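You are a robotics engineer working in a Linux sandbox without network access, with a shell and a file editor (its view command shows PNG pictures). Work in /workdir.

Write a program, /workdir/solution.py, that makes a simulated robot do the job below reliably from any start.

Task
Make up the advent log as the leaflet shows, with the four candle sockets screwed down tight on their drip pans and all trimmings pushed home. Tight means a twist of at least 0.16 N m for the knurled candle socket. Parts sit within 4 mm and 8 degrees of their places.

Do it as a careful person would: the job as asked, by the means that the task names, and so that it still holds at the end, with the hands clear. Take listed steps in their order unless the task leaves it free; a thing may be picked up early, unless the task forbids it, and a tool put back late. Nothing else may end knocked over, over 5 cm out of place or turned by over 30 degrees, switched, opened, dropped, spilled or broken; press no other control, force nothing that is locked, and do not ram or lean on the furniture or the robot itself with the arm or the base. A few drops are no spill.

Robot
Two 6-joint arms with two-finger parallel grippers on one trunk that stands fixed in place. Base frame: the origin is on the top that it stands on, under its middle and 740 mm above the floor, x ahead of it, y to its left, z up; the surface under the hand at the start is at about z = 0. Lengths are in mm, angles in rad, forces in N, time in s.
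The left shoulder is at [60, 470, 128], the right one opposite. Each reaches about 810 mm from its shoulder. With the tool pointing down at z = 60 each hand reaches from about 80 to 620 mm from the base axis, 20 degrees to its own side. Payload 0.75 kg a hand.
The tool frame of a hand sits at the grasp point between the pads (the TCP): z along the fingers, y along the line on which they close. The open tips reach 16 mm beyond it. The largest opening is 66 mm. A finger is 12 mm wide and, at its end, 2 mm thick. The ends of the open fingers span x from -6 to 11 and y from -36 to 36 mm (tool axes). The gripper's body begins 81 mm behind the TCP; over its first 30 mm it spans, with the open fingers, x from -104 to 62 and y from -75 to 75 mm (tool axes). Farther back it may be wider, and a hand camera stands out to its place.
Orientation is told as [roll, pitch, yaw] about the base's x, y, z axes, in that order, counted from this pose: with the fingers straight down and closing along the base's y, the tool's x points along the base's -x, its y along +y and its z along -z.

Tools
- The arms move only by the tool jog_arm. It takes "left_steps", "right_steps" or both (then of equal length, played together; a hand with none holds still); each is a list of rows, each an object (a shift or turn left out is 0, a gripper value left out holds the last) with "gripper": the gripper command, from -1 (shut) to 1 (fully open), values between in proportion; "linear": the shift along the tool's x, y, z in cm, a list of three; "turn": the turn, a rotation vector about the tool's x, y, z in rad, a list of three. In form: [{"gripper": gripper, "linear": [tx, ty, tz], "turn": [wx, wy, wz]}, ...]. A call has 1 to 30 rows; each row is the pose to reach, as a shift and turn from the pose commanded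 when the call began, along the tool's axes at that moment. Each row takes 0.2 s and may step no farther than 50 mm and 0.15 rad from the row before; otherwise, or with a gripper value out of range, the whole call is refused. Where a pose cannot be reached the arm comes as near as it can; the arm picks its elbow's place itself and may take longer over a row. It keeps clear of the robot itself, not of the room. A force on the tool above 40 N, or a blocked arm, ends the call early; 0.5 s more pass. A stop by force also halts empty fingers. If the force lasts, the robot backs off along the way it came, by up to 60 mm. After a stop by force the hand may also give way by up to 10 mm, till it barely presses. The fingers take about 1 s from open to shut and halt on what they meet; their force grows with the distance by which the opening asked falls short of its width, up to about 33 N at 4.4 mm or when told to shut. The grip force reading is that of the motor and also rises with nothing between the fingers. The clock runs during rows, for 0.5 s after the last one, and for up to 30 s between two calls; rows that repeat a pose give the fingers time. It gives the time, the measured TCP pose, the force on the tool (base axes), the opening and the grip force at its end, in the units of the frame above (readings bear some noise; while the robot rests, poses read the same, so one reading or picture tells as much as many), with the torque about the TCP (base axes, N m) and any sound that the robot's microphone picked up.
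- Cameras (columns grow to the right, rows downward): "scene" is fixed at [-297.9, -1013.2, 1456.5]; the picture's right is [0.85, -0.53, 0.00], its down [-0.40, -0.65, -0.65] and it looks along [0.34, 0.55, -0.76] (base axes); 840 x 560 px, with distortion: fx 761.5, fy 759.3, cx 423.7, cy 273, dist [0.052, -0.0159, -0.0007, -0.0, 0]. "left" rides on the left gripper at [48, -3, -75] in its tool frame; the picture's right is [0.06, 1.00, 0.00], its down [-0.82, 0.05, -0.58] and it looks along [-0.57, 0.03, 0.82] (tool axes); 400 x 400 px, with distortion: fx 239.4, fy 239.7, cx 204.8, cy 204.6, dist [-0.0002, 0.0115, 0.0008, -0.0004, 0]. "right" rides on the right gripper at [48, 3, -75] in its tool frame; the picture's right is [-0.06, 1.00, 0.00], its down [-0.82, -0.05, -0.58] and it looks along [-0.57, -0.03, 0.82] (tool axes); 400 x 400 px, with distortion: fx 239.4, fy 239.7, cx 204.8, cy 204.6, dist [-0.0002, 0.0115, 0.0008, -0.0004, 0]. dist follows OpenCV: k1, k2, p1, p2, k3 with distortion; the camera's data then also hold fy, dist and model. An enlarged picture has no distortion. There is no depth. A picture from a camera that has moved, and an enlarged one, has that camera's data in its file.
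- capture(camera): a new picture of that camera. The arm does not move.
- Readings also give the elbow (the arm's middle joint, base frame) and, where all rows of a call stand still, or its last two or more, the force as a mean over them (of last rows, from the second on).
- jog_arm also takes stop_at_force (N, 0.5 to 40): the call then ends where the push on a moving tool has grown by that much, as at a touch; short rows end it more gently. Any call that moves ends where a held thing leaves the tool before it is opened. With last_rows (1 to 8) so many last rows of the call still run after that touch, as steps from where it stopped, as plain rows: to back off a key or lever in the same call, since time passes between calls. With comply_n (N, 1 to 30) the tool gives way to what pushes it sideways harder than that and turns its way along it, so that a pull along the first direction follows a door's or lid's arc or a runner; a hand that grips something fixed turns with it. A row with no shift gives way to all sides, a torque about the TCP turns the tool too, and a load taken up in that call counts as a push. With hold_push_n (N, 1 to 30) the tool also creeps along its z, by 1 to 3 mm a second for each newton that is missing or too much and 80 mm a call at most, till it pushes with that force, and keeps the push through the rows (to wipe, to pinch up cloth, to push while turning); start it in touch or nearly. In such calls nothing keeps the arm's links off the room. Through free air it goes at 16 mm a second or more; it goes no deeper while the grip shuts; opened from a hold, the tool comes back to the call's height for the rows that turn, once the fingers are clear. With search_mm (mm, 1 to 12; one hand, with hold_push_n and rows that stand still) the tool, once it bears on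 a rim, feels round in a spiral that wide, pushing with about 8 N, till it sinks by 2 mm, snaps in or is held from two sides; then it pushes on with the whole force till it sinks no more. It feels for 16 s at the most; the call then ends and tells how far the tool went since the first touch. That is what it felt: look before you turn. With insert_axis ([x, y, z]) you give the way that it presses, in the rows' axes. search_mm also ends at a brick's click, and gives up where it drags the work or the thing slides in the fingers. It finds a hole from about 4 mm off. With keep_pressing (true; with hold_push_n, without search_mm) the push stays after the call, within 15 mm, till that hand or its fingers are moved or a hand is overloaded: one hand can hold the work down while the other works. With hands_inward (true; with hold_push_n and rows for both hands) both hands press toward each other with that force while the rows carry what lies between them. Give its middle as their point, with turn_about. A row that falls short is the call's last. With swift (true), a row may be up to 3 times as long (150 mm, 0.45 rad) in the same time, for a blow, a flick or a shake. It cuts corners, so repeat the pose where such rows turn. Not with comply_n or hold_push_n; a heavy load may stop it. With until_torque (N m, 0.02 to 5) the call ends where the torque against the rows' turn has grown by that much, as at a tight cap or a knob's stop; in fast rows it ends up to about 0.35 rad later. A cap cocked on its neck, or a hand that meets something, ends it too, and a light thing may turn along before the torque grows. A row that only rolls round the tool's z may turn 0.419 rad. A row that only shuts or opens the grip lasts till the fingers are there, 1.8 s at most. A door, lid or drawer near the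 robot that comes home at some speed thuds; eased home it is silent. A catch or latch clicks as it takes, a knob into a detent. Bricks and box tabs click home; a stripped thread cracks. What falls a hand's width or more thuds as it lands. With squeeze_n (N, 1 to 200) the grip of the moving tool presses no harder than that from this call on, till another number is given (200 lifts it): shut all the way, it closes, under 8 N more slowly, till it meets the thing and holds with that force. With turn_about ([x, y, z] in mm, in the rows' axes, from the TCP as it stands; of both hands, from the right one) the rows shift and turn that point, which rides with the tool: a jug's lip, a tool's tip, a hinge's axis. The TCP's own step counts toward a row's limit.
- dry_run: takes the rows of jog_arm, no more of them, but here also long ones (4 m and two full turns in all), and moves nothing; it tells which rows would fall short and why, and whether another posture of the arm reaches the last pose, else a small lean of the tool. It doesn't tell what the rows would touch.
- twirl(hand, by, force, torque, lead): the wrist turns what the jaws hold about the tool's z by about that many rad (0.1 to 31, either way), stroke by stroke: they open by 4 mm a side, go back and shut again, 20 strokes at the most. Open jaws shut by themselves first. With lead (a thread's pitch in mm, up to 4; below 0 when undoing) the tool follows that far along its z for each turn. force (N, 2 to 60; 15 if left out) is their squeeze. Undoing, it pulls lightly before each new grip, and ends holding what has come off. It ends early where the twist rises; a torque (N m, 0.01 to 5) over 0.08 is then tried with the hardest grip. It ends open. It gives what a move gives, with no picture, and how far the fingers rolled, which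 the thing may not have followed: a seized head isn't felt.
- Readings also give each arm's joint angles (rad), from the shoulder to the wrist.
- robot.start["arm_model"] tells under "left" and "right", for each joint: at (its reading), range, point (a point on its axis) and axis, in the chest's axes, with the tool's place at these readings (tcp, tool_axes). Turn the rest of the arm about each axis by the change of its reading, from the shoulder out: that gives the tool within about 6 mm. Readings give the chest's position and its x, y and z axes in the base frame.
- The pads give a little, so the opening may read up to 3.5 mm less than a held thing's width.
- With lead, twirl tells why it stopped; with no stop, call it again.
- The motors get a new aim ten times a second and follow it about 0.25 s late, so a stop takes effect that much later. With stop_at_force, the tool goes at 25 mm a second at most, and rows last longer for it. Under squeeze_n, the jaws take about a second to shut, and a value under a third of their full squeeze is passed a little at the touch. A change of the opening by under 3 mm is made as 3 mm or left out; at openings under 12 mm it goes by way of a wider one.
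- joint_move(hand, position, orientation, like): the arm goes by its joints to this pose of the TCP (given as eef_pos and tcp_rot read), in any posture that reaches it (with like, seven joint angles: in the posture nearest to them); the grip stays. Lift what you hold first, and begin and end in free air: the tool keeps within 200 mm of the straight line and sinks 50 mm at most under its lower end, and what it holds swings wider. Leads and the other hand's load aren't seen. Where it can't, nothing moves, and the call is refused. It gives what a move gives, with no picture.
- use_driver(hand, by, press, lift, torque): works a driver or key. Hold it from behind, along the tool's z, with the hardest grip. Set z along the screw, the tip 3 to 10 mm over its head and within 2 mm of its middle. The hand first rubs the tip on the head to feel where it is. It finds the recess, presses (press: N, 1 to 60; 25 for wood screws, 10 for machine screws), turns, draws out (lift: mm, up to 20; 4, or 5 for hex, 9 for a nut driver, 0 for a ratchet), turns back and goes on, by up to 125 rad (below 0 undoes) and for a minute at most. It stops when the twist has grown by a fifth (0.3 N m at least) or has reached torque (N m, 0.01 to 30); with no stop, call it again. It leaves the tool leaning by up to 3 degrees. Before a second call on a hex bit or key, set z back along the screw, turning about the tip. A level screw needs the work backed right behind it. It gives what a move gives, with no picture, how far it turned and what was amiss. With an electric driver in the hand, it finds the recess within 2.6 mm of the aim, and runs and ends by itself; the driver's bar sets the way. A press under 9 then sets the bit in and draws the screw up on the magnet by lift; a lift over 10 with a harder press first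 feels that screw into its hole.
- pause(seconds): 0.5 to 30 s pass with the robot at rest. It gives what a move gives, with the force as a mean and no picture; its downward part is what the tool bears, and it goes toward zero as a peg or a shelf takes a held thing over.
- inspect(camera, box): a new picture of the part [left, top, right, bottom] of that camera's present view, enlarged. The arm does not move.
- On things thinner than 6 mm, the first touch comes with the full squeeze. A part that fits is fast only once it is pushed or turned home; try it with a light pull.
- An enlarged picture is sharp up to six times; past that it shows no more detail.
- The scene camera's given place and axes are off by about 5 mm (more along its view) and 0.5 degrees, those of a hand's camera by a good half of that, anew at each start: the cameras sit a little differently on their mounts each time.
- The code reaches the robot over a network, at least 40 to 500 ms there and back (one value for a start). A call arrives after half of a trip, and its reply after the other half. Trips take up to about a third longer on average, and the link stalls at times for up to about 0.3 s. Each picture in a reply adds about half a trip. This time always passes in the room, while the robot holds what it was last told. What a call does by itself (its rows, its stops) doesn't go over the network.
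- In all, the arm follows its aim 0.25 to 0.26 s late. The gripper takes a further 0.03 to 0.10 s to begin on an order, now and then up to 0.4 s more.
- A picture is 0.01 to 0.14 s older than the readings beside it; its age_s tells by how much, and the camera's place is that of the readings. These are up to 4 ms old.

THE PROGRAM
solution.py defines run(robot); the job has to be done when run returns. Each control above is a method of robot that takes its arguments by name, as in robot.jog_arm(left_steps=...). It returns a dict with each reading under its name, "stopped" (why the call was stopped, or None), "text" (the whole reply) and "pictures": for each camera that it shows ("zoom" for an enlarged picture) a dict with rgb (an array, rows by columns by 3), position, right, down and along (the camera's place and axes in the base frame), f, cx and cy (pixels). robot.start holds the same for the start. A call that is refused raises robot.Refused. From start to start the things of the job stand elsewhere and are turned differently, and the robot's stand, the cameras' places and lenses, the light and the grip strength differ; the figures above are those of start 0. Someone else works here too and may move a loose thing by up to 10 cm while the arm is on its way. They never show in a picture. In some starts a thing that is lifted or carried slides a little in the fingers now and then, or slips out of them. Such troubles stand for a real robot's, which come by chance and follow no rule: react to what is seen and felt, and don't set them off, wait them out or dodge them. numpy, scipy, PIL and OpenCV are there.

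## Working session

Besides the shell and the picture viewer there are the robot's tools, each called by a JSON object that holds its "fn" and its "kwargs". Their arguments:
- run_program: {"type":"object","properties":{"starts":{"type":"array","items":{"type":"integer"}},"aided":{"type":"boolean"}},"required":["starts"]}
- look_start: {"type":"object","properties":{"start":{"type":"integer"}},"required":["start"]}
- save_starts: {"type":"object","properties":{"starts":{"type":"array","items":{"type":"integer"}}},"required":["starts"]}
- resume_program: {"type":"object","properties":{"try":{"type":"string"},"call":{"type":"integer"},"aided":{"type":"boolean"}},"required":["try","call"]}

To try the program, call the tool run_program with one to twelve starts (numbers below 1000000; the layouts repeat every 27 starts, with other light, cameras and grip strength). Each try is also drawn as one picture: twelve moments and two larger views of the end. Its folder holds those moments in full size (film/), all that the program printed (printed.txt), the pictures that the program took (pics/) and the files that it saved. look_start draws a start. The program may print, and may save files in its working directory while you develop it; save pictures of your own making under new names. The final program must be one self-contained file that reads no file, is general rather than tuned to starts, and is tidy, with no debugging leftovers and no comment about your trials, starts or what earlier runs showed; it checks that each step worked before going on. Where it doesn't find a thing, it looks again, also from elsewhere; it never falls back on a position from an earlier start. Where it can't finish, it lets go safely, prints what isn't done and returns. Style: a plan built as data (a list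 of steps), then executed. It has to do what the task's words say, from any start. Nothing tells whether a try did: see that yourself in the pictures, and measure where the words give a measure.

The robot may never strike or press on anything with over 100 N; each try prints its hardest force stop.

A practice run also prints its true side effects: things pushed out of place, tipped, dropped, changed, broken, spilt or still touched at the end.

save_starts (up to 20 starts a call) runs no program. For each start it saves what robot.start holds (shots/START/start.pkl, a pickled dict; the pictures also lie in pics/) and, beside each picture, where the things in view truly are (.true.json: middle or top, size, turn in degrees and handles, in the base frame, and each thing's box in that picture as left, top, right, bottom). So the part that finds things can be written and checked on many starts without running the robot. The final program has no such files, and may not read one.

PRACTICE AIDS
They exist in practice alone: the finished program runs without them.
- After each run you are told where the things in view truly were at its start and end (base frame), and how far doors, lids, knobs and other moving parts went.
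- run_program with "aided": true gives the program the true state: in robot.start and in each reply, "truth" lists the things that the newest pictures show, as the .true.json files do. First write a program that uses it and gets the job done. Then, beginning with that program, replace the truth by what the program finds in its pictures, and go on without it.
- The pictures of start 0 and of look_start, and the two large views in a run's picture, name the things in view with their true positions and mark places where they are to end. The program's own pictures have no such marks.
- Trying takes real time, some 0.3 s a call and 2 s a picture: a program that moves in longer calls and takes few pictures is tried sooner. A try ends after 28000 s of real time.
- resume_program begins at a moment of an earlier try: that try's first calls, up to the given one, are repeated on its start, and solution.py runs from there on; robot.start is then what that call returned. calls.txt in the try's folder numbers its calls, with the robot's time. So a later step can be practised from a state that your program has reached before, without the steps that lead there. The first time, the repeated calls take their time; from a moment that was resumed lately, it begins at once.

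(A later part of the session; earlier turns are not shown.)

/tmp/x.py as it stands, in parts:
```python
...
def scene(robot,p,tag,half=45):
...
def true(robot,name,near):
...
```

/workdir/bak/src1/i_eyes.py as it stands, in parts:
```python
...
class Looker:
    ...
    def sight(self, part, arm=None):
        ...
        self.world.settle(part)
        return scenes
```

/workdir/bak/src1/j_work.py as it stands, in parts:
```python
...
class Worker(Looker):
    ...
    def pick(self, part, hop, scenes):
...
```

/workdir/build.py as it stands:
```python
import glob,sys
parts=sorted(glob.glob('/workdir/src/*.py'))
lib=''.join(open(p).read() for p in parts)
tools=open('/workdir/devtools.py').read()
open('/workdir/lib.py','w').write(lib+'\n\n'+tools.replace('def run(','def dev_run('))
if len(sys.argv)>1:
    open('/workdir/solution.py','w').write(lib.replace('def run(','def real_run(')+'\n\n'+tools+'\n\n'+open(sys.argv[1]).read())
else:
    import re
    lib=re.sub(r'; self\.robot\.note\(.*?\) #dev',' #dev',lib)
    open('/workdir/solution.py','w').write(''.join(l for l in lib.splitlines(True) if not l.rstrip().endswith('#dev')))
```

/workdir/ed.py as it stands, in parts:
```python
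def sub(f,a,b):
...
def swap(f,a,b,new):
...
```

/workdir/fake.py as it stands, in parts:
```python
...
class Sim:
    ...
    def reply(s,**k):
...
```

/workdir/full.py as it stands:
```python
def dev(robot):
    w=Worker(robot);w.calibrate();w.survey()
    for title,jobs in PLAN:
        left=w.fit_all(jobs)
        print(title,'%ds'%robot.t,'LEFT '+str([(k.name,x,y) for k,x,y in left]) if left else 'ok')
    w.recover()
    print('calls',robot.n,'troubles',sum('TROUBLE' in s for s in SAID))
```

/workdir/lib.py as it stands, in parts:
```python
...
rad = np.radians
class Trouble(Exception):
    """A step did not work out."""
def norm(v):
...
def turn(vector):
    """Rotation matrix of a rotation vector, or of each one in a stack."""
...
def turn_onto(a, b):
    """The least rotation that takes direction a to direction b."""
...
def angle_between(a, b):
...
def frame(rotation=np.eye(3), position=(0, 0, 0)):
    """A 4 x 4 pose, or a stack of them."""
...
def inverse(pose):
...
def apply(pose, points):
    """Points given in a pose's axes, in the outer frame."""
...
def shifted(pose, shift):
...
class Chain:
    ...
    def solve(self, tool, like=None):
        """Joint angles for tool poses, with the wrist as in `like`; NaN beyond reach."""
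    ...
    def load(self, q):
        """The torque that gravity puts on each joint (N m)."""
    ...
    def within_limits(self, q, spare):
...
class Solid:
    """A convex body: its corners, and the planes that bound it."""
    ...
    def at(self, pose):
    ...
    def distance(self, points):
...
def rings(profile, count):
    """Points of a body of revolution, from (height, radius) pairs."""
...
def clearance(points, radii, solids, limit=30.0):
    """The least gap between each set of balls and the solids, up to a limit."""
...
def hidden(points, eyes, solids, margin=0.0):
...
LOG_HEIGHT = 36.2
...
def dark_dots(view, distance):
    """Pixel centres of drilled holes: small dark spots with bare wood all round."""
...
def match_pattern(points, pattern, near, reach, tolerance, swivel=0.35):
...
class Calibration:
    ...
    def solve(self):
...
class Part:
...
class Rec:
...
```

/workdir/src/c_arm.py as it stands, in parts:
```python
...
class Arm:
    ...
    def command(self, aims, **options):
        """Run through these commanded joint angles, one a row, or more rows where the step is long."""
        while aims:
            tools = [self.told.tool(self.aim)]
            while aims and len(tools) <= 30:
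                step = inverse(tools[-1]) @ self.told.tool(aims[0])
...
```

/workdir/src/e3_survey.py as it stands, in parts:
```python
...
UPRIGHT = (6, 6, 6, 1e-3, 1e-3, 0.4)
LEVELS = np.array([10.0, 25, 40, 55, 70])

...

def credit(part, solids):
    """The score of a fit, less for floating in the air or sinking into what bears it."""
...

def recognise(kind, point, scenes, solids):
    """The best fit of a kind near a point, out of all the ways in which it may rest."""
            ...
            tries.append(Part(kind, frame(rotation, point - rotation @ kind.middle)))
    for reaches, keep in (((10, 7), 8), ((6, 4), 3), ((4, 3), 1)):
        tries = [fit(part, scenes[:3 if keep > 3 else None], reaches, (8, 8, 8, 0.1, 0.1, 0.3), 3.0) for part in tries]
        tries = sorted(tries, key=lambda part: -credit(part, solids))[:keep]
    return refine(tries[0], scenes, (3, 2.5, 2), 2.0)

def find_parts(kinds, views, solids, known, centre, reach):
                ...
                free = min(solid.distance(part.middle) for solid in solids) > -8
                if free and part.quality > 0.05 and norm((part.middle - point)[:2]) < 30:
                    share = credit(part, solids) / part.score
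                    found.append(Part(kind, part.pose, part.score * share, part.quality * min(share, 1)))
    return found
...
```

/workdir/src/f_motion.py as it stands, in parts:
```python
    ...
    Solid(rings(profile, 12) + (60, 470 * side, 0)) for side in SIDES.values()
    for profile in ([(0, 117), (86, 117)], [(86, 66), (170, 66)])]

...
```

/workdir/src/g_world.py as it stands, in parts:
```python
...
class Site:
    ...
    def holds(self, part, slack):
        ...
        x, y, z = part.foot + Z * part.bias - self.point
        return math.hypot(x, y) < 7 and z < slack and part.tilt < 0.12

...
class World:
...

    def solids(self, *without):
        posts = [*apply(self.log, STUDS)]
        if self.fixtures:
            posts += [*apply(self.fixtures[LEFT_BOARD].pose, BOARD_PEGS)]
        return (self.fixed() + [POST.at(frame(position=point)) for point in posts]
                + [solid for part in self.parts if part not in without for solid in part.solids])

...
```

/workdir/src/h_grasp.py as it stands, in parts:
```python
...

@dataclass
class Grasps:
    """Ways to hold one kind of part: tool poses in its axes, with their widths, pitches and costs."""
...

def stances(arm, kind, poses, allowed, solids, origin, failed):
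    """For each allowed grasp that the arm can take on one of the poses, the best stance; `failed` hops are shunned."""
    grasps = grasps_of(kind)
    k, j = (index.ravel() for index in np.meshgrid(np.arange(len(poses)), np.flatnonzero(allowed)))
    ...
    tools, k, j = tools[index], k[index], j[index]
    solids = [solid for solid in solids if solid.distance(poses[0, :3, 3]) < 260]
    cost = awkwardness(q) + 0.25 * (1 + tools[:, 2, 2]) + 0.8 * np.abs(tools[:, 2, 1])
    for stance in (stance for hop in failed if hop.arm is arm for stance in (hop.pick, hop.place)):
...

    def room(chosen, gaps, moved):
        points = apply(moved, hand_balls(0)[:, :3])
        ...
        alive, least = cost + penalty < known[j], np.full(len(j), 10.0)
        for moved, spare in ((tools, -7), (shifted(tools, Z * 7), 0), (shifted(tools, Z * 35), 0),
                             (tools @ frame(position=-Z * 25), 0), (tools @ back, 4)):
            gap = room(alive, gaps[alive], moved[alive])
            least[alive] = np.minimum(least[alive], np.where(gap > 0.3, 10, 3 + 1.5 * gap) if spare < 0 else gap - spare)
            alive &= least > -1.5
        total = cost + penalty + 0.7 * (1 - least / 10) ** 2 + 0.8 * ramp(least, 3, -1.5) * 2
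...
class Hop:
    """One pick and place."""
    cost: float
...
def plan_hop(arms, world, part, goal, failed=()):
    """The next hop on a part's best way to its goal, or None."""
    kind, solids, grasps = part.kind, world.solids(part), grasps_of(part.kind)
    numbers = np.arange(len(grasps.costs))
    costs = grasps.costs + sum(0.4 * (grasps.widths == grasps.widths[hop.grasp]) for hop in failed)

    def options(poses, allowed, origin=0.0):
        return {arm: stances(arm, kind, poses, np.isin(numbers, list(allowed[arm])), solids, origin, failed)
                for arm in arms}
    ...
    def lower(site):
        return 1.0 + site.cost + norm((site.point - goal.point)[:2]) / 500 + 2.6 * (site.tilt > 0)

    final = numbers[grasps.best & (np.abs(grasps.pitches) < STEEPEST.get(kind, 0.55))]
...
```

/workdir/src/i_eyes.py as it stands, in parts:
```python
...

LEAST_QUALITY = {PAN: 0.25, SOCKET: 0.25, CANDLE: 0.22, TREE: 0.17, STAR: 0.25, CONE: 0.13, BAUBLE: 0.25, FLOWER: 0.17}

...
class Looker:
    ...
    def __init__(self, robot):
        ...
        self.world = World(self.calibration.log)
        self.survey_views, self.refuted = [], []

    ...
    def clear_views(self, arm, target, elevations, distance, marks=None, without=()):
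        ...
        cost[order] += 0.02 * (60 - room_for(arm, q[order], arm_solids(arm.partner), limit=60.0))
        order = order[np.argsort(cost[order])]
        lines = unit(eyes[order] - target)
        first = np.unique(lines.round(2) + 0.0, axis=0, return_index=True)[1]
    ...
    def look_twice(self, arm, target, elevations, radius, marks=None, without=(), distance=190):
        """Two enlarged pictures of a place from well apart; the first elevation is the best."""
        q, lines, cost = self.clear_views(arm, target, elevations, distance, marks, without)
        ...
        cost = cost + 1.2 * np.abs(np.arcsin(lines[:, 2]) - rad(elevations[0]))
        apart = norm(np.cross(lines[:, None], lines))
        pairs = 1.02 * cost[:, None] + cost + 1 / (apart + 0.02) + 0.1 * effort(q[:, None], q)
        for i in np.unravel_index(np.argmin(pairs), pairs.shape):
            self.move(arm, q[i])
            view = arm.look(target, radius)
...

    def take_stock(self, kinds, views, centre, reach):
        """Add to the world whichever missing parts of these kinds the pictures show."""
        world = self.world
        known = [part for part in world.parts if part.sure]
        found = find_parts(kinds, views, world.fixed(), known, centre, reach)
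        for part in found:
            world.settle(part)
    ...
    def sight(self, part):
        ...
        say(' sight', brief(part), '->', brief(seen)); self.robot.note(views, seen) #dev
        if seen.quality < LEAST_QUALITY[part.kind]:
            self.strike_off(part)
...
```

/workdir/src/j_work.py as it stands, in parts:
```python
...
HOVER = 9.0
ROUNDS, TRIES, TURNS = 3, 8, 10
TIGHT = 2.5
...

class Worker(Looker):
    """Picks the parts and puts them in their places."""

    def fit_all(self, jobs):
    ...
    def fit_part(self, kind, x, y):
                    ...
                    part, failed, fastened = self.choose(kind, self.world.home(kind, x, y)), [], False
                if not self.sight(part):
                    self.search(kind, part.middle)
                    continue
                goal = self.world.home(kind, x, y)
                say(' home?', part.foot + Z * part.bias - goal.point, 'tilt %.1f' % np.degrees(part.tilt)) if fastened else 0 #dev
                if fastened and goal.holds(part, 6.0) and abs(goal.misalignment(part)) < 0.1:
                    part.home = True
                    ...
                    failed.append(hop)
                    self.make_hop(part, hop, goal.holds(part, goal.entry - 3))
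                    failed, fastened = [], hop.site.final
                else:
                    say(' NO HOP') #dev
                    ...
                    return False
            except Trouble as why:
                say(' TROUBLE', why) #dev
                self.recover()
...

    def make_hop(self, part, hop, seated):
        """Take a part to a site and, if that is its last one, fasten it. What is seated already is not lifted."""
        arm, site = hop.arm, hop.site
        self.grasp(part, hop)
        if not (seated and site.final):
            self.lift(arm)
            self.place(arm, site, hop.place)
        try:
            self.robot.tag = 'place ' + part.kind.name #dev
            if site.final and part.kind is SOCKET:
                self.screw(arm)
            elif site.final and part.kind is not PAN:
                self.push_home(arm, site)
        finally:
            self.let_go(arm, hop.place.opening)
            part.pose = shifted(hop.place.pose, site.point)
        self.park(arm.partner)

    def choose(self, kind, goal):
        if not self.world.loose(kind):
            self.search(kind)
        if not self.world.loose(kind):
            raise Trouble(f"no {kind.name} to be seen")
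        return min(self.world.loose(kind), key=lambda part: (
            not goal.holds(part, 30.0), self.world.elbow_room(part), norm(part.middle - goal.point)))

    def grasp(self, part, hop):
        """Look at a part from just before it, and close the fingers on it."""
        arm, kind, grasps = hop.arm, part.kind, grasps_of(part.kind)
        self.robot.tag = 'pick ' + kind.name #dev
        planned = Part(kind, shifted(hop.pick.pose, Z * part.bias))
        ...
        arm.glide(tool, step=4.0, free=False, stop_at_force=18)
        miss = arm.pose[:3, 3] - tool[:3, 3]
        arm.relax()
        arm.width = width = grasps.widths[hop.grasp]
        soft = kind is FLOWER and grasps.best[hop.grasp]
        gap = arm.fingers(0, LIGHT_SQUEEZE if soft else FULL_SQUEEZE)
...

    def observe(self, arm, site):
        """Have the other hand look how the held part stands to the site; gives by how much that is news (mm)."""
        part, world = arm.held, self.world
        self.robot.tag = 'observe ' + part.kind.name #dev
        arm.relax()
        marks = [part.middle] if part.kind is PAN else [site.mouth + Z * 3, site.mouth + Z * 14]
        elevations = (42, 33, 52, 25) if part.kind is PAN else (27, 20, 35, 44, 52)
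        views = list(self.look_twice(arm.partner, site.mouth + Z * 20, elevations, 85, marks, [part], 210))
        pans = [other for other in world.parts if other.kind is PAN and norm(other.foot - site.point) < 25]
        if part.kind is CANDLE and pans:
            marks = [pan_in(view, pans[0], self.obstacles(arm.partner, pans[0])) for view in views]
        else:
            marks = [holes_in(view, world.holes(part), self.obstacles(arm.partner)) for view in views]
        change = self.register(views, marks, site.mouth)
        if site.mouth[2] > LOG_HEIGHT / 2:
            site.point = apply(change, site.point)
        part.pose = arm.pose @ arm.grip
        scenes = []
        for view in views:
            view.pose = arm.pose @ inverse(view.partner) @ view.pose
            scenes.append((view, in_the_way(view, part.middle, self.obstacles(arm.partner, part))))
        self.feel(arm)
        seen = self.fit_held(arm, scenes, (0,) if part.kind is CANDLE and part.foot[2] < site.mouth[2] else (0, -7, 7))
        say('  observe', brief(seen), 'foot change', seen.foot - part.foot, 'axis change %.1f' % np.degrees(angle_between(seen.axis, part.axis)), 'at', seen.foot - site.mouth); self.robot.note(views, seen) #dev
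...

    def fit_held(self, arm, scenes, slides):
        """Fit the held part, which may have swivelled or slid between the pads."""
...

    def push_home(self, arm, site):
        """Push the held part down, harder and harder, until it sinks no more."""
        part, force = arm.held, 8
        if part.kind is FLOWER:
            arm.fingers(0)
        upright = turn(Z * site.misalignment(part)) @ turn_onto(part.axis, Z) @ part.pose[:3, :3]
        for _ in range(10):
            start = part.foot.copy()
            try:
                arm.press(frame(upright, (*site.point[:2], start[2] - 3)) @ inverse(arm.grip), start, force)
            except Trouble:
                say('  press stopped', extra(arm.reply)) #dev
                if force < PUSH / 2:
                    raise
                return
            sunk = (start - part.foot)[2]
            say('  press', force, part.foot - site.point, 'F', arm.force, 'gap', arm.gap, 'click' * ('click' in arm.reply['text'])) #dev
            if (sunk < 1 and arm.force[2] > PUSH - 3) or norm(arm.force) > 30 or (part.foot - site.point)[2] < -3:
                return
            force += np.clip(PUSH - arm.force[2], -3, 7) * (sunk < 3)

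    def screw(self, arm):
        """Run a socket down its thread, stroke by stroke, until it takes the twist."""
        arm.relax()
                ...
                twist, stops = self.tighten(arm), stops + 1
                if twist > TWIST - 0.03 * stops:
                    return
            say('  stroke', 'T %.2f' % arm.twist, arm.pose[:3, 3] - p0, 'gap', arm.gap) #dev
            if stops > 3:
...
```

```bash
cd /workdir && cp -r src bak/src5 && cat > x1.py <<'E'
from ed import *
# NaN guard
sub('c_arm.py','''        """Run through these commanded joint angles, one a row, or more rows where the step is long."""
''','''        """Run through these commanded joint angles, one a row, or more rows where the step is long."""
        if not np.isfinite(aims).all():
            raise Trouble(f"the {self.name} arm cannot reach there")
''')
sub('f_motion.py','[(0, 117), (86, 117)], [(86, 66), (170, 66)]','[(0, 124), (89, 124)], [(89, 66), (170, 66)]')
# credit
swap('e3_survey.py','def credit(','def recognise(','''def gap_under(part, solids):
    """How far a part floats over what should bear it; below 0, how deep it is sunk."""
    gap = clearance(apply(part.pose, part.kind.corners)[None], 0.0, solids)[0]
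    if part.tilt < 0.3 and part.kind not in (PAN, SOCKET):
        gap = max(gap, min(gap + 18, part.foot[2], 0))
    return gap


def credit(part, solids):
    """The score of a fit, less for floating in the air or sinking into what bears it."""
    gap = gap_under(part, solids)
    doubt = 0.5 * ramp(gap, 3, 11) + ramp(-gap, 3, 19)
    return part.score - doubt * abs(part.score) + 3.0 * (part.tilt < 0.3)


''')
sub('e3_survey.py','''    for reaches, keep in (((10, 7), 8), ((6, 4), 3), ((4, 3), 1)):
''','''    for reaches, keep in (((10, 7), 8), ((6, 4), 3), ((4, 3), 1)):
        if kind is STAR and keep == 1:
            tries += [Part(kind, part.pose @ roll) for part in tries[:2] for roll in STAR_ROLLS]
''')
sub('e3_survey.py','''LEVELS = np''','''STAR_ROLLS = frame(turn(np.outer(rad([72, 144, 216, 288]), Y)), STAR.middle) @ frame(position=-STAR.middle)
LEVELS = np''')
sub('e3_survey.py','''                if free and part.quality > 0.05 and norm((part.middle - point)[:2]) < 30:
                    share = credit(part, solids) / part.score
''','''                share = credit(part, solids) / max(part.score, 1)
                if free and min(part.quality, part.quality * share) > 0.04 and norm((part.middle - point)[:2]) < 30:
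''')
# world
sub('g_world.py','''    def solids(self, *without):
        posts''','''    def solids(self, *without):
        return self.fixed() + self.things(*without)

    def things(self, *without):
        """The studs, the pegs and the parts."""
        posts''')
sub('g_world.py','''        return (self.fixed() + [POST.at(''','''        return ([POST.at(''')
sub('g_world.py','and z < slack and','and -7 < z < slack and')
# planner
sub('h_grasp.py','''def stances(arm, kind, poses, allowed, solids, origin, failed):
    """For each allowed grasp that the arm can take on one of the poses, the best stance; `failed` hops are shunned."""
''','''def stances(arm, kind, poses, allowed, ground, things, origin, failed):
    """For each allowed grasp that the arm can take on one of the poses, the best stance; `failed` hops are shunned.

    The hand may graze the ground, but not the things on it.
    """
''')
sub('h_grasp.py','''    solids = [solid for solid in solids if solid.distance(poses[0, :3, 3]) < 260]
''','''    ground, things = ([solid for solid in some if solid.distance(poses[0, :3, 3]) < 260] for some in (ground, things))
    solids = things + [solid.at(frame(position=-Z * 7)) if solid.high[2] < 40 else solid for solid in ground]
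''')
sub('h_grasp.py','def room(chosen, gaps, moved):','def room(chosen, gaps, moved, solids):')
sub('h_grasp.py','''        for moved, spare in ((tools, -7), (shifted(tools, Z * 7), 0), (shifted(tools, Z * 35), 0),
                             (tools @ frame(position=-Z * 25), 0), (tools @ back, 4)):
            gap = room(alive, gaps[alive], moved[alive])
            least[alive] = np.minimum(least[alive], np.where(gap > 0.3, 10, 3 + 1.5 * gap) if spare < 0 else gap - spare)
''','''        for moved, near, spare in ((tools, ground, None), (tools, solids, 0), (shifted(tools, Z * 12), things, 0),
                                   (shifted(tools, Z * 35), ground + things, 0),
                                   (tools @ frame(position=-Z * 25), ground + things, 0), (tools @ back, ground + things, 4)):
            gap = room(alive, gaps[alive], moved[alive], near)
            least[alive] = np.minimum(least[alive], np.where(gap > 0.3, 10, 3 + 1.5 * gap) if spare is None else gap - spare)
''')
sub('h_grasp.py','kind, solids, grasps = part.kind, world.solids(part), grasps_of(part.kind)','kind, ground, things, grasps = part.kind, world.fixed(), world.things(part), grasps_of(part.kind)')
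sub('h_grasp.py','list(allowed[arm])), solids, origin','list(allowed[arm])), ground, things, origin')
sub('h_grasp.py','''/ 500 + 2.6 * (site.tilt > 0)
''','''/ 500 + lying * (site.tilt > 0)
''')
sub('h_grasp.py','''for hop in failed)

    def options''','''for hop in failed)
    lying = 2.6 + sum(2.0 for hop in failed if hop.site.tilt)

    def options''')
swap('h_grasp.py','@dataclass\nclass Hop','    """One pick','''def stance_as_held(arm, site, solids):
    """The best stance in which a part gets to a site as it now sits in the fingers: angles and pose, or None."""
    poses = site_poses(arm.held.kind, site)
    tools = poses @ inverse(arm.grip)
    index, q = solve_all(arm, tools)
    above = arm.chain.solve(shifted(tools[index], Z * 55), q)
    good = arm.chain.within_limits(above, 0.06) & (np.abs(above - q).max(1) < 0.9)
    index, q, above = index[good], q[good], above[good]
    if not len(q):
        return None
    room = np.min([room_for(arm, some, solids, limit=10.0) for some in (q, (2 * q + above) / 3, above)], 0)
    best = np.argmin(awkwardness(q) + 0.1 * effort(q, arm.true_angles()) - room / 4)
    return (q[best], shifted(poses[index[best]], -site.point)) if room[best] > -3 else None


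@dataclass
class Hop:
''')
# eyes
sub('i_eyes.py','TREE: 0.17, STAR: 0.25, CONE: 0.13, BAUBLE: 0.25, FLOWER: 0.17','TREE: 0.19, STAR: 0.28, CONE: 0.16, BAUBLE: 0.28, FLOWER: 0.22')
sub('i_eyes.py','self.survey_views, self.refuted = [], []','self.survey_views, self.refuted, self.last_lines = [], [], []')
sub('i_eyes.py','''        order = order[np.argsort(cost[order])]
''','''        for point in (target if marks is None else marks[0]) + 7 * dome([0], 4) if len(order) else []:
            cost[order] += 0.3 * hidden(point, eyes[order], [solid for solid in self.obstacles(arm, *without)
                                                             if solid.distance(point) > 0])
        order = order[np.argsort(cost[order])]
''')
sub('i_eyes.py','''from well apart; the first elevation is the best."""''','''from well apart, and not as the last time; the first elevation is the best."""''')
sub('i_eyes.py','''        apart = norm(np.cross(lines[:, None], lines))
        pairs = 1.02 * cost[:, None] + cost + 1 / (apart + 0.02) + 0.1 * effort(q[:, None], q)
        for i in np.unravel_index(np.argmin(pairs), pairs.shape):
''','''        cost += sum(0.4 * ramp(angle_between(lines, line), 0.5, 0.1) for line in self.last_lines)
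        apart = norm(np.cross(lines[:, None], lines))
        across = np.abs(np.cross(lines[:, None], lines)[..., 2])
        pairs = 1.02 * cost[:, None] + cost + 1 / (apart + 0.02) - 0.6 * across + 0.1 * effort(q[:, None], q)
        pair = np.unravel_index(np.argmin(pairs), pairs.shape)
        self.last_lines = lines[list(pair)]
        for i in pair:
''')
sub('i_eyes.py','''        if seen.quality < LEAST_QUALITY[part.kind]:''','''        if seen.quality < LEAST_QUALITY[part.kind] or gap_under(seen, self.world.fixed()) < -12:''')
sub('i_eyes.py','''        world = self.world
        known = [part for part in world.parts if part.sure]
''','''        world = self.world
        self.find_log(views)
        known = [part for part in world.parts if part.sure]
''')
sub('i_eyes.py','''    def take_stock(''','''    def find_log(self, views):
        """Follow the log if its empty holes show that it has been pushed well aside."""
        log, holes = self.world.log, apply(inverse(self.world.log), self.world.holes())
        dots = [view.on_level(dark_dots(view, norm(view.pose[:3, 3] - log[:3, 3])), LOG_HEIGHT) for view in views]
        pose, score = max((match_pattern(points[:16], holes, log, 70, 4) for points in dots),
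                          key=lambda match: match[1], default=(None, 0))
        if score > 3.5 and norm(apply(pose, holes) - apply(log, holes)).max() > 10:
            say(' LOG MOVED', pose[:3, 3] - log[:3, 3], score) #dev
            self.world.move_log(pose @ inverse(log))

    def take_stock(''')
# work
swap('j_work.py','ASIDE = ','PADS = ','''PECKS = np.r_[np.zeros((1, 3)), 2.2 * dome([0], 6)[[0, 3, 1, 4, 2, 5]]]
SPIRAL = np.tile(dome([0], 8), (3, 1)) * np.minimum(2.6, 1 + np.arange(24) / 7)[:, None]
SWIVELS = rad([0, -12, 12, -26, 26, -42, 42]), rad(np.arange(60, 301, 15))
''')
sub('j_work.py','''                if not self.sight(part):
                    self.search(kind, part.middle)
''','''                    if part is None:
                        return False
                if not self.sight(part):
                    self.search(kind, part.middle)
''')
sub('j_work.py','goal.holds(part, 6.0)','goal.holds(part, 4.5)')
sub('j_work.py','''                    self.make_hop(part, hop, goal.holds(part, goal.entry - 3))
                    failed, fastened = [], hop.site.final
''','''                    fastened = self.make_hop(part, hop, hop.site.final and goal.holds(part, goal.entry - 3))
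                    failed = [hop for hop in failed if hop.site.tilt]
''')
sub('j_work.py','            except Trouble as why:\n                say(\' TROUBLE\', why) #dev','            except (Trouble, ValueError) as why:\n                say(\' TROUBLE\', why if isinstance(why, Trouble) else traceback.format_exc()) #dev')
swap('j_work.py','    def make_hop(','    def grasp(','''    def make_hop(self, part, hop, seated):
        """Take a part to a site and, if that is its last one, fasten it; tells whether that was done.

        What is seated already is not lifted. What has shifted in the fingers is only set down, to be taken anew.
        """
        arm, site, fastened = hop.arm, hop.site, False
        self.grasp(part, hop)
        if not seated:
            self.lift(arm)
            self.place(arm, site, hop.place)
        try:
            self.robot.tag = 'place ' + part.kind.name #dev
            if site.final and part.kind is PAN:
                fastened = True
            elif seated or (site.final and sits_well(arm, hop.grasp)):
                fastened = self.screw(arm) if part.kind is SOCKET else self.push_home(arm, site) or seated
        finally:
            self.let_go(arm, hop.place.opening)
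            part.pose = shifted(hop.place.pose, site.point)
        self.park(arm.partner)
        return fastened

    def choose(self, kind, goal):
        """The loose part of this kind that is best taken next, or None if there is none to be seen."""
        if not self.world.loose(kind):
            self.search(kind)
        return min(self.world.loose(kind), default=None, key=lambda part: (
            not goal.holds(part, 30.0), self.world.elbow_room(part), norm(part.middle - goal.point)))

''')
sub('j_work.py','''

class Worker(''','''

def sits_well(arm, grasp):
    """Whether the held part still sits in the fingers about as it was taken."""
    kind = arm.held.kind
    meant, now = Part(kind, inverse(grasps_of(kind).tools[grasp])), Part(kind, arm.grip)
    x, y, z = now.middle - meant.middle
    aside, along, askew = (3.0, 4.5, 0.09) if kind is SOCKET else (7.0, 12.0, 0.25)
    say('  sits', now.middle - meant.middle, '%.1f' % np.degrees(angle_between(now.axis, meant.axis))) #dev
    return math.hypot(x, y) < aside and abs(z) < along and angle_between(now.axis, meant.axis) < askew


class Worker(''')
sub('j_work.py','''        miss = arm.pose[:3, 3] - tool[:3, 3]
''','''        miss = arm.pose[:3, 3] - tool[:3, 3]
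        if norm(miss) > 12:
            raise Trouble(f"the fingers cannot get to the {kind.name}")
''')
swap('j_work.py','        seen = self.fit_held(arm, scenes, (0,)','    def push_home(','''        seen = self.fit_held(arm, scenes, SWIVELS[0])
        if seen.quality < 0.4 * LEAST_QUALITY[part.kind]:
            seen = self.fit_held(arm, scenes, SWIVELS[1])
            if seen.quality < LEAST_QUALITY[part.kind]:
                say('  observe', brief(seen), 'UNSEEN'); self.robot.note(views, seen) #dev
                return None
        if part.kind is CANDLE and part.foot[2] < site.mouth[2]:
            seen.pose = shifted(seen.pose, seen.axis * ((part.foot - seen.foot) @ seen.axis))
        say('  observe', brief(seen), 'foot change', seen.foot - part.foot, 'axis change %.1f' % np.degrees(angle_between(seen.axis, part.axis)), 'at', seen.foot - site.mouth); self.robot.note(views, seen) #dev
        news = norm(seen.foot - part.foot) + 40 * angle_between(seen.axis, part.axis)
        arm.grip, part.pose = inverse(arm.pose) @ seen.pose, seen.pose
        return news

    def fit_held(self, arm, scenes, swivels):
        """Fit the held part, which may have swivelled or slid between the pads."""
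        held, axes, tries = arm.held, arm.pose[:3, :3], []
        for angle, slide in itertools.product(swivels, (0, -7, 7)):
            grip = PADS @ frame(turn(Y * angle)) @ inverse(PADS) @ arm.grip @ frame(position=Z * slide)
            tries.append(fit(Part(held.kind, arm.pose @ grip), scenes, (6, 4, 3, 2), (5, 2, 5, 0.07, 0.15, 0.07), 2.0, 0.5, axes))
        best = max(tries, key=lambda part: part.score - 5 * min(angle_between(part.axis, held.axis), 1.0)
                   - 0.15 * norm(part.middle - held.middle))
        return fit(best, scenes, (2, 1.5, 1.2, 1.2), (3, 2, 3, 0.04, 0.06, 0.04), 1.0, 0.3, axes)

    def place(self, arm, site, stance):
        """Bring the held part over a site and lower it until it is seen to have gone in."""
        def tool(height, aside=0.0):
            """The tool's pose with the part's foot so high over the mouth."""
            return shifted(stance.pose, site.mouth + Z * height + aside) @ inverse(arm.grip)

        part = arm.held
        self.come_to(arm, tool(HOVER + 5), stance.q)
        self.feel(arm)
        if site.tilt:
            return arm.glide(tool(-3), step=2.0, free=False)
        for _ in range(PROBES):
            for _ in range(4):
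                news = self.observe(arm, site)
                if not self.has_room(arm, tool(-site.entry), tool(HOVER + 10)):
                    self.take_new_stance(arm, site, stance)
                    self.come_to(arm, tool(HOVER + 5), stance.q)
                elif news > 8:
                    arm.glide(tool(HOVER + 10), tool(HOVER))
                else:
                    break
            self.robot.tag = 'place ' + part.kind.name #dev
            if not site.entry:
                self.line_up(arm, site, tool, 0.0, 3.0)
                return arm.glide(tool(-3), step=1.5, free=False)
            self.probe(arm, site, tool)
            self.observe(arm, site)
            x, y, z = part.foot - site.mouth
            if math.hypot(x, y) < (6 if part.kind in TRIMMINGS else 3) and z < SEATED.get(part.kind, -5):
                return None
            arm.glide(shifted(arm.pose, Z * (HOVER + 3 - z)), step=3.0, free=False)
        raise Trouble(f"the {part.kind.name} finds no way in")

    def has_room(self, arm, *tools):
        q = arm.chain.solve(np.array(tools), arm.true_angles())
        return arm.chain.within_limits(q, 0.03).all() and room_for(arm, q, self.world.solids(arm.held)).min() > -3

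    def take_new_stance(self, arm, site, stance):
        """Rise, and change a stance for one that suits the way in which the part has come to sit in the fingers."""
        found = stance_as_held(arm, site, self.world.solids(arm.held))
        say('  new stance', found and found[0]) #dev
        if found is None:
            raise Trouble(f"the {arm.held.kind.name} sits too askew in the fingers")
        stance.q, stance.pose = found
        arm.withdraw(Z * 45, Z * 25)

    def line_up(self, arm, site, tool, aside, slack=0.8):
        """Come down to just above the mouth, again and again until the soft joints stop in the right place."""
        for _ in range(5):
            arm.glide(tool(HOVER + 4, aside), tool(3.0, aside), step=3.0)
            say('  over', arm.held.foot - site.mouth - aside) #dev
            if norm((arm.held.foot - site.mouth - aside)[:2]) < slack:
                return

    def probe(self, arm, site, tool):
        """Feel for the way in, until the part sinks.

        A pin is set down at one point after another, since rubbing would turn it in the fingers; the others rub round.
        """
        def has_sunk():
            x, y, z = part.foot - site.mouth
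            say('  probe', part.foot - site.mouth, 'F', arm.force, 'gap', arm.gap) #dev
            if z < -3:
                arm.glide(tool(-8 if part.kind is SOCKET else -10, np.array([x, y, 0])), step=1.5, free=False)
                say('  deeper', part.foot - site.mouth, 'F', arm.force, 'gap', arm.gap) #dev
            self.feel(arm)
            return (part.foot - site.mouth)[2] < SEATED.get(part.kind, -5) - 1.5

        part = arm.held
        for aside in PECKS[:None if part.kind in TRIMMINGS else 1]:
            if aside.any():
                arm.glide(shifted(arm.pose, Z * 8), step=3.0, free=False)
            self.line_up(arm, site, tool, aside)
            arm.glide(tool(-5, aside), step=1.2, free=False)
            if has_sunk():
                return
        for arc in np.split(SPIRAL, 6) if part.kind not in TRIMMINGS else []:
            arm.glide(*[tool(-5, aside) for aside in arc], step=1.2, free=False)
            if has_sunk():
                return

''')
sub('j_work.py','ROUNDS, TRIES, TURNS = 3, 8, 10','ROUNDS, TRIES, PROBES, TURNS = 3, 9, 4, 10\nSEATED = {PAN: -7, SOCKET: -3}')
sub('j_work.py','''    def observe(self, arm, site):
        """Have the other hand look how the held part stands to the site; gives by how much that is news (mm)."""
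''','''    def observe(self, arm, site):
        """Have the other hand look how the held part stands to the site; gives by how much that is news (mm)."""
        part = arm.held
        for _ in range(2):
            scenes = self.held_scenes(arm, site)
            for swivels, least in zip(SWIVELS, (0.4, 1.0)):
                seen = self.fit_held(arm, scenes, swivels)
                if seen.quality > least * LEAST_QUALITY[part.kind]:
                    if part.kind is CANDLE and part.foot[2] < site.mouth[2]:
                        seen.pose = shifted(seen.pose, seen.axis * ((part.foot - seen.foot) @ seen.axis))
                    say('  observe', brief(seen), 'foot change', seen.foot - part.foot, 'axis change %.1f' % np.degrees(angle_between(seen.axis, part.axis)), 'at', seen.foot - site.mouth); self.robot.note([s[0] for s in scenes], seen) #dev
                    news = norm(seen.foot - part.foot) + 40 * angle_between(seen.axis, part.axis)
                    arm.grip, part.pose = inverse(arm.pose) @ seen.pose, seen.pose
                    return news
                say('  UNSEEN', brief(seen)); self.robot.note([s[0] for s in scenes], seen) #dev
        raise Trouble(f"the {part.kind.name} is not to be seen in the fingers")

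    def held_scenes(self, arm, site):
        """Two pictures of the held part, set right by the marks on the log, each with what may hide the part."""
''')
swap('j_work.py','''        seen = self.fit_held(arm, scenes, SWIVELS[0])''','    def fit_held(','''        return scenes

''')
swap('j_work.py','    def push_home(','    def screw(','''    def push_home(self, arm, site):
        """Push the held part down, harder and harder, until it sinks no more; tells whether it bore a firm push."""
        part, force, borne = arm.held, 8, 0.0
        if part.kind is FLOWER:
            arm.fingers(0)
        upright = turn(Z * site.misalignment(part)) @ turn_onto(part.axis, Z) @ part.pose[:3, :3]
        for _ in range(10):
            start = part.foot.copy()
            try:
                arm.press(frame(upright, (*site.point[:2], start[2] - 3)) @ inverse(arm.grip), start, force)
            except Trouble:
                say('  press stopped', extra(arm.reply)) #dev
                if force < PUSH / 2:
                    raise
                return True
            sunk, borne = (start - part.foot)[2], max(borne, arm.force[2])
            say('  press', force, part.foot - site.point, 'F', arm.force, 'gap', arm.gap, 'click' * ('click' in arm.reply['text'])) #dev
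            if (sunk < 1 and arm.force[2] > PUSH - 3) or norm(arm.force) > 30 or (part.foot - site.point)[2] < -3:
                break
            force += np.clip(PUSH - arm.force[2], -3, 7) * (sunk < 3)
        return borne > PUSH / 2

''')
sub('j_work.py','''                if twist > TWIST - 0.03 * stops:
                    return
''','''                if twist > TWIST - 0.03 * stops:
                    return True
''')
E
python3 - < x1.py && python3 build.py full.py && python3 -c "import lib" && (OMP_NUM_THREADS=1 timeout 560 python3 pl.py 2>&1 | cut -c1-200 | grep -v '^ *$' | tail -70)
```

```text
0 (31 hops, 16s)
   hard bauble [ 408. -213.   17.] t72['STROKE r [70.  0.  0.] from [ 378. -216.   31.] dir [  0.  -0. -10.] (hop 3.2)', 'r w30 p60 0.5+0.5', 'l w30 p0 0.1+0.1']
1 (28 hops, 14s)
2 (28 hops, 11s)
3 (28 hops, 28s)
   hard socket [276. 343.  32.] t90['l w27 p-82 1.9+0.3', 'l w27 p0 0.1+0.2']
   NOHOP r0 star [560. 294.  -4.] t12[]
   NOHOP r1 star [560. 294.  -4.] t12[]
4 (28 hops, 12s)
   hard tree [ 439. -160.   13.] t105['r w6 p-105 1.9+0.1', 'l w32 p-82 0.2+0.4', 'l w32 p0 0.1+0.1']
5 (29 hops, 14s)
   hard tree [ 392. -212.   12.] t104['STROKE r [40. -0.  0.] from [ 335. -212.   25.] dir [  0.  -0. -10.] (hop None)', 'STROKE r [40. -0.  0.] from [ 375. -212.   26.] dir [  0.  -0. -10.] (hop None
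6 (28 hops, 12s)
   hard socket [255. 235.  14.] t91['l w27 p-82 1.7+0.4', 'r w27 p0 0.1+0.2']
   hard star [ 591. -263.    7.] t91['STROKE r [-37. -15.  -0.] from [ 655. -235.   19.] dir [ 3.  3. -9.] (hop 2.8)', 'r w6 p-75 0.2+0.3', 'l w10 p-15 0.2+0.2']
7 (31 hops, 17s)
8 (28 hops, 15s)
   none star
9 (28 hops, 14s)
   hard star [ 640. -350.    6.] t92['r w15 p-75 1.7+0.3', 'l w10 p-22 0.2+0.2']
10 (30 hops, 14s)
   hard socket [258. 474.  14.] t88['l w27 p-82 2.3+0.3', 'l w27 p0 0.1+0.2']
   hard pine cone [ 386. -205.   22.] t84['r w37 p45 2.4+0.7', 'l w35 p0 0.1+0.1']
11 (33 hops, 15s)
12 (28 hops, 12s)
13 (28 hops, 14s)
14 (29 hops, 15s)
   hard star [ 557. -226.    6.] t92['r w15 p-82 2.1+0.7', 'r w10 p22 0.2+0.2']
15 (28 hops, 14s)
   hard socket [486.  63.  14.] t88['r w27 p53 1.7+0.3', 'r w27 p0 0.1+0.2']
16 (28 hops, 13s)
17 (27 hops, 19s)
   NOHOP r0 drip pan [191. 427.   4.] t0[]
   NOHOP r1 drip pan [191. 427.   4.] t0[]
   hard star [ 656. -383.    6.] t92['r w15 p-75 1.7+0.3', 'l w10 p-15 0.1+0.2']
   none pine cone
18 (28 hops, 11s)
   hard socket [524. 371.  14.] t90['l w27 p-82 1.4+0.3', 'l w27 p0 0.1+0.2']
   hard socket [175. 394.  14.] t88['l w16 p82 1.9+0.1', 'l w27 p30 0.3+0.2', 'l w27 p0 0.1+0.2']
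19 (29 hops, 12s)
20 (30 hops, 14s)
   hard tree [ 360. -215.   12.] t105['r w15 p-82 1.6+1.2', 'l w32 p0 0.1+0.1']
21 (29 hops, 16s)
   hard bauble [ 111. -289.   15.] t73['r w30 p-45 2.3+0.4', 'l w30 p0 0.1+0.1']
22 (29 hops, 15s)
   hard tree [ 501. -201.   11.] t104['r w15 p-82 1.6+1.1', 'l w32 p0 0.1+0.1']
23 (29 hops, 17s)
   hard tree [475. -50.  12.] t104['STROKE r [ 1. 40. -0.] from [ 480. -113.   26.] dir [  2.   2. -10.] (hop 2.7)', 'STROKE r [ 1. 40. -0.] from [469. -60.  25.] dir [-0.  5. -9.] (hop 2.7)', 'l w15 
24 (29 hops, 14s)
   hard socket [427. 229.  15.] t85['l w16 p82 1.5+0.1', 'r w27 p-45 0.3+0.3', 'r w27 p0 0.1+0.2']
   none pine cone
25 (28 hops, 13s)
26 (31 hops, 13s)
   hard tree [ 465. -216.   12.] t104['r w15 p-82 2.1+1.1', 'l w32 p0 0.1+0.1']
```

```bash
cd /workdir && cat > y3.py <<'E'
from pl import *
import lib
np.set_printoptions(precision=1,suppress=True)
print(source(17));w=load(17);W=w.world
p=[p for p in W.parts if p.kind is PAN and p.middle[0]<200][0];print(brief(p),[a.chain.shoulder for a in w.arms])
for R,H in ((124,89),(121,88),(119,86),(117,86),(112,80)):
    lib.FIXTURES[3]=Solid(rings([(0,R),(H,R)],12)+(60,470,0))
    h=plan_hop(w.arms,W,p,W.home(PAN,6.7,150));s=plan_stroke(w.arms,W,p)
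    print(R,H,h and (h.pick.cost,np.degrees(grasps_of(PAN).pitches[h.grasp]),h.pick.q,h.site.final),s and s.shift)
E
python3 y3.py; ls -d runs/*start17; ls shots | head -30 | tr '\n' ' '; python3 - <<'E'
import json,glob
for f in glob.glob('/workdir/shots/17/**/*scene.true.json',recursive=True):
    d=json.load(open(f));T=d if isinstance(d,list) else d.get('things',d)
    for t in T:
        if 'pan' in t['name']: print(t['name'],t.get('centre',t.get('middle')))
E
```

```text
('024_start17', 1000000)
drip pan [176.7 339.8   6.2] t0 q0.45 [array([ 60.2, 469.4, 124.9]), array([  59.8, -469.4,  126.3])]
124 89 (np.float64(0.11605577118976526), np.float64(7.499999999999999), array([-0.8, -0.2,  2.6, -0. ,  0.9, -0. ]), True) [-28.  -28.5  -0.1]
121 88 (np.float64(0.15583816307406798), np.float64(0.0), array([-0.8, -0.3,  2.7,  0. ,  0.8, -0.6]), True) [-36.8 -15.7  -0.2]
119 86 (np.float64(0.15583816307406798), np.float64(0.0), array([-0.8, -0.3,  2.7,  0. ,  0.8, -0.6]), True) [-36.8 -15.7  -0.2]
117 86 (np.float64(0.1266791905582989), np.float64(0.0), array([-0.9, -0.3,  2.7,  0. ,  0.8,  0.7]), True) [-36.8 -15.7  -0.2]
112 80 (np.float64(0.11328495776169883), np.float64(0.0), array([-0.8, -0.3,  2.7,  0. ,  0.8, -0.1]), True) [-36.8 -15.7  -0.2]
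runs/024_start17
0 1 10 11 12 13 14 15 16 17 18 19 2 20 21 22 23 24 25 26 3 4 5 6 7 8 9 brass drip pan [262.0, 289.0, 24.0]
brass drip pan [195.0, 426.0, 6.0]
brass drip pan [181.0, 338.0, 6.0]
brass drip pan [545.0, 358.0, 6.0]
```

```bash
cd /workdir && sed -i 's/p.middle\[0\]<200\]\[0\]/p.middle[1]>400][0]/' y3.py && python3 y3.py; python3 - <<'E'
import cv2,json,glob
im=cv2.imread(glob.glob('/workdir/shots/17/pics/*scene.png')[0]);print(im.shape)
cv2.imwrite('/workdir/v/a.png',cv2.resize(im[120:320,180:480],None,fx=3,fy=3,interpolation=cv2.INTER_CUBIC))
E
```

```text
('024_start17', 1000000)
drip pan [190.6 427.2   3.9] t0 q0.44 [array([ 60.2, 469.4, 124.9]), array([  59.8, -469.4,  126.3])]
124 89 None None
121 88 (np.float64(2.2805076233152963), np.float64(7.499999999999999), array([-0.4, -0.3,  2.7,  0. ,  0.9,  0.2]), True) None
119 86 (np.float64(1.3223016886264278), np.float64(7.499999999999999), array([-0.4, -0.3,  2.7,  0. ,  0.9,  0.2]), True) None
117 86 (np.float64(0.6230429393643675), np.float64(7.499999999999999), array([-0.4, -0.3,  2.7,  0. ,  0.9,  0.2]), True) None
112 80 (np.float64(0.6230429393643675), np.float64(7.499999999999999), array([-0.4, -0.3,  2.7,  0. ,  0.9,  0.2]), True) [-15.  -37.1  -0. ]
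(560, 840, 3)
```

View /workdir/v/a.png

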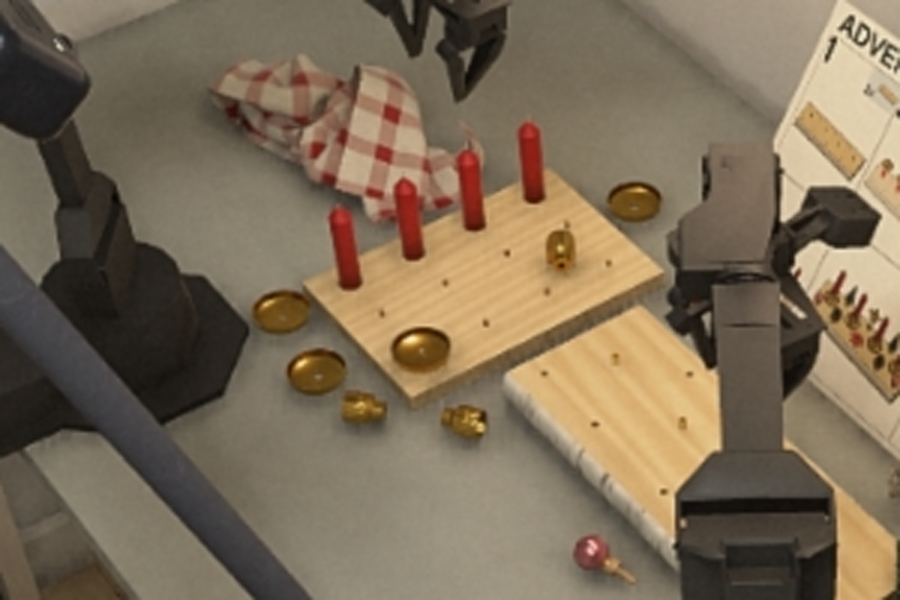

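```bash
cd /workdir && sed -i 's/\[(0, 124), (89, 124)\], \[(89, 66), (170, 66)\]/[(0, 119), (87, 119)], [(87, 66), (170, 66)]/' src/f_motion.py && python3 build.py full.py && cat sv.py && ls -d runs/02[1-7]_start* | sed 's/runs.//' | tr '\n' ' '
```

```text
"offline survey: sv.py run..."
from replay import *
import lib,os,json
from multiprocessing import Pool
def small(path):
    "cached light version of a recording (survey only)"
    f=path+'/survey.pkl'
    if not os.path.exists(f):
        start,log=pickle.load(open(path+'/rec.pkl','rb'))
        last=max(i for i,e in enumerate(log) if e[3]=='survey')
        os.makedirs(path+'/s',exist_ok=True);pickle.dump((start,log[:last+1]),open(path+'/s/rec.pkl','wb'));open(f,'w')
    return path+'/s'
def setup(path):
    start,log,arms,views,c=calibrated(small(path))
    views=[v for v in views if v.tag in('cal','survey')]
    greys(arms,views)
    w=World(c.log);y=c.log[1,3]
    f=path+'/fix.pkl'
    if not os.path.exists(f): pickle.dump([find_fixture(kind,x,y+side,views).pose for kind,x,side in ((LEFT_BOARD,364,345),(RIGHT_BOARD,364,-323),(LEAFLET,528,0))],open(f,'wb'))
    w.fixtures={k:Part(k,p) for k,p in zip((LEFT_BOARD,RIGHT_BOARD,LEAFLET),pickle.load(open(f,'rb')))}
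    return start,arms,views,w
def truths(s):
    import glob
    T={}
    for f in glob.glob('shots/%d/**/*.true.json'%(s%27),recursive=True):
        for t in json.load(open(f)) if isinstance(json.load(open(f)),list) else json.load(open(f)).get('things',[]): T[tuple(t['centre'])]=t
    return [(K,np.array(t['centre']),t) for t in T.values() for k,K in KN.items() if k in t['name'] and not(k=='candle' and 'socket' in t['name'])]
def one(path):
    start,arms,views,w=setup(path);s=int(path.split('start')[1]);T=truths(s)
    parts=sift(find_parts(STOCK,views,w.fixed(),[],(400,w.log[1,3]),(350,540)),[],[])
    out=[]
    for K,c,t in T:
        near=[p for p in parts if p.kind is K and norm((p.middle-c)[:2])<40]
        if not near: out.append('MISS %s %s t%s'%(K.name,c,t.get('tilt')))
    for p in parts:
        if not any(p.kind is K and norm((p.middle-c)[:2])<40 for K,c,t in T): out.append('extra '+brief(p))
    return path+' n=%d/%d '%(len(parts),len(T))+'; '.join(out)
if __name__=='__main__':
    for r in Pool(2,maxtasksperchild=1).imap(one,['runs/'+a for a in sys.argv[1:]]): print(r,flush=True)
021_start0 021_start11 021_start2 021_start4 021_start7 021_start9 023_start1 023_start10 023_start12 023_start13 023_start15 023_start16 023_start4 023_start5 024_start14 024_start17 024_start18 024_start19 024_start3 024_start6 024_start7 024_start8 025_start20 025_start21 025_start22 025_start23 025_start24 025_start25 025_start26 026_start0 026_start11 026_start2 026_start9 027_start27 027_start32 027_start33 027_start37 027_start44 027_start47 027_start49 027_start51 027_start52 
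```

```bash
cd /workdir && OMP_NUM_THREADS=1 timeout 575 python3 sv.py 024_start3 024_start8 024_start17 024_start14 024_start18 025_start24 025_start21 025_start26 026_start11 026_start9 023_start13 023_start15 027_start49 027_start51 2>&1 | cut -c1-330
```

```text
runs/024_start3 n=20/16 extra socket [276.14 342.5   29.86] t90 q0.41; extra socket [210.57 176.07  11.28] t85 q0.33; extra socket [238.58  72.33  11.55] t90 q0.33; extra socket [162.01 371.72  10.69] t87 q0.25
runs/024_start8 n=20/16 extra drip pan [559.21 375.38   1.58] t0 q0.33; extra socket [533.1  308.1   11.82] t87 q0.41; extra socket [238.5  218.71  10.82] t95 q0.35; extra socket [192.61 371.94  11.3 ] t85 q0.32
runs/024_start17 n=20/16 extra socket [429.29800386 322.03869527  32.06574494] t90 q0.57; extra socket [508.07814381 228.62112756  11.3755546 ] t90 q0.47; extra socket [247.37430908 201.30921567  11.26634398] t92 q0.41; extra socket [183.14624043 270.46352125  12.18767719] t91 q0.39
runs/024_start14 n=20/16 extra socket [523.01535866 351.32783228  11.03133551] t87 q0.36; extra socket [191.73759489 161.28728232  11.01219933] t86 q0.35; extra socket [491.90127632 458.12938441  11.35545145] t89 q0.33; extra socket [516.21683428 398.18964298  11.70983828] t92 q0.32
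runs/024_start18 n=20/16 extra socket [449.21485097 382.75706439  30.3520009 ] t90 q0.48; extra socket [257.38669867 198.60004166   9.54273379] t87 q0.36; extra socket [175.18928176 393.9816124   13.59014823] t83 q0.36; extra socket [523.98733546 371.47556196  11.87104519] t84 q0.37
runs/025_start24 n=20/16 extra socket [427.01901487 229.45387659  13.87158793] t86 q0.51; extra socket [181.96588934 330.30459093  13.16026861] t88 q0.46; extra bauble [ 181.44380399 -326.99398757   15.20452194] t73 q0.42; extra socket [530.72420251 468.87274797  13.34155719] t88 q0.35
runs/025_start21 n=20/16 extra socket [411.95676132 313.17412823  30.10990339] t92 q0.44; extra poinsettia [ 105.10251666 -335.03870817   47.08536548] t18 q0.24; extra socket [551.78971329 390.13768347  13.89792335] t88 q0.21; extra socket [189.90458303 397.16373191  10.30888974] t88 q0.20
runs/025_start26 n=20/16 extra socket [530.15820193 441.69943873  11.13618204] t89 q0.45; extra socket [513.80137342 493.57772579  10.41037502] t87 q0.45; extra socket [240.29737978 203.14569184  11.65127502] t88 q0.39; extra socket [202.78126916 420.54345494  11.45084227] t87 q0.33
runs/026_start11 n=20/16 extra tree [ 206.11151227 -372.68882426   12.35710995] t105 q0.36; extra socket [488.32790074 336.6037299   29.04315877] t89 q0.39; extra socket [267.26016537 146.45184403   9.71122038] t88 q0.33; extra socket [213.25056376 454.20121291  10.75027334] t94 q0.27
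runs/026_start9 n=20/16 extra socket [489.72606868 111.85733079  11.98023869] t90 q0.24; extra socket [512.3834765  492.31043152   9.75214588] t83 q0.18; extra socket [198.79409816 464.46048865  10.54304714] t93 q0.16; extra socket [519.95553227 439.05656276   9.12251138] t86 q0.15
runs/023_start13 n=20/16 extra socket [491.82340584 135.36790862   8.96882512] t89 q0.25; extra socket [227.88918558 446.10315337  17.37917492] t155 q0.24; extra socket [537.35518349 421.1377769   11.36929473] t90 q0.22; extra socket [537.82861238 335.21262061  12.23035855] t90 q0.22
runs/023_start15 n=20/16 extra drip pan [163.20689894 333.14869215   2.87179786] t0 q0.25; extra socket [486.00489058  63.16552654  13.65327817] t87 q0.32; extra socket [231.99156803 506.0643977   12.61191594] t83 q0.19; extra socket [234.57576527  52.54662159  11.47269745] t90 q0.20
runs/027_start49 n=20/16 extra socket [420.37208244 249.71427183  31.21871708] t88 q0.51; extra socket [238.32146041 224.39979548  12.85022646] t84 q0.36; extra socket [203.16371399 378.90441335  11.84477306] t88 q0.28; extra socket [560.99876157 390.70755896  10.14333893] t88 q0.26
runs/027_start51 n=20/16 extra bauble [ 181.02779114 -327.43210465   15.36243587] t73 q0.41; extra socket [427.41163224 229.33618006  12.67417434] t87 q0.44; extra socket [532.39522262 469.59839395   9.32943457] t84 q0.23; extra socket [182.13287637 330.77742587  11.22439205] t107 q0.23
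```

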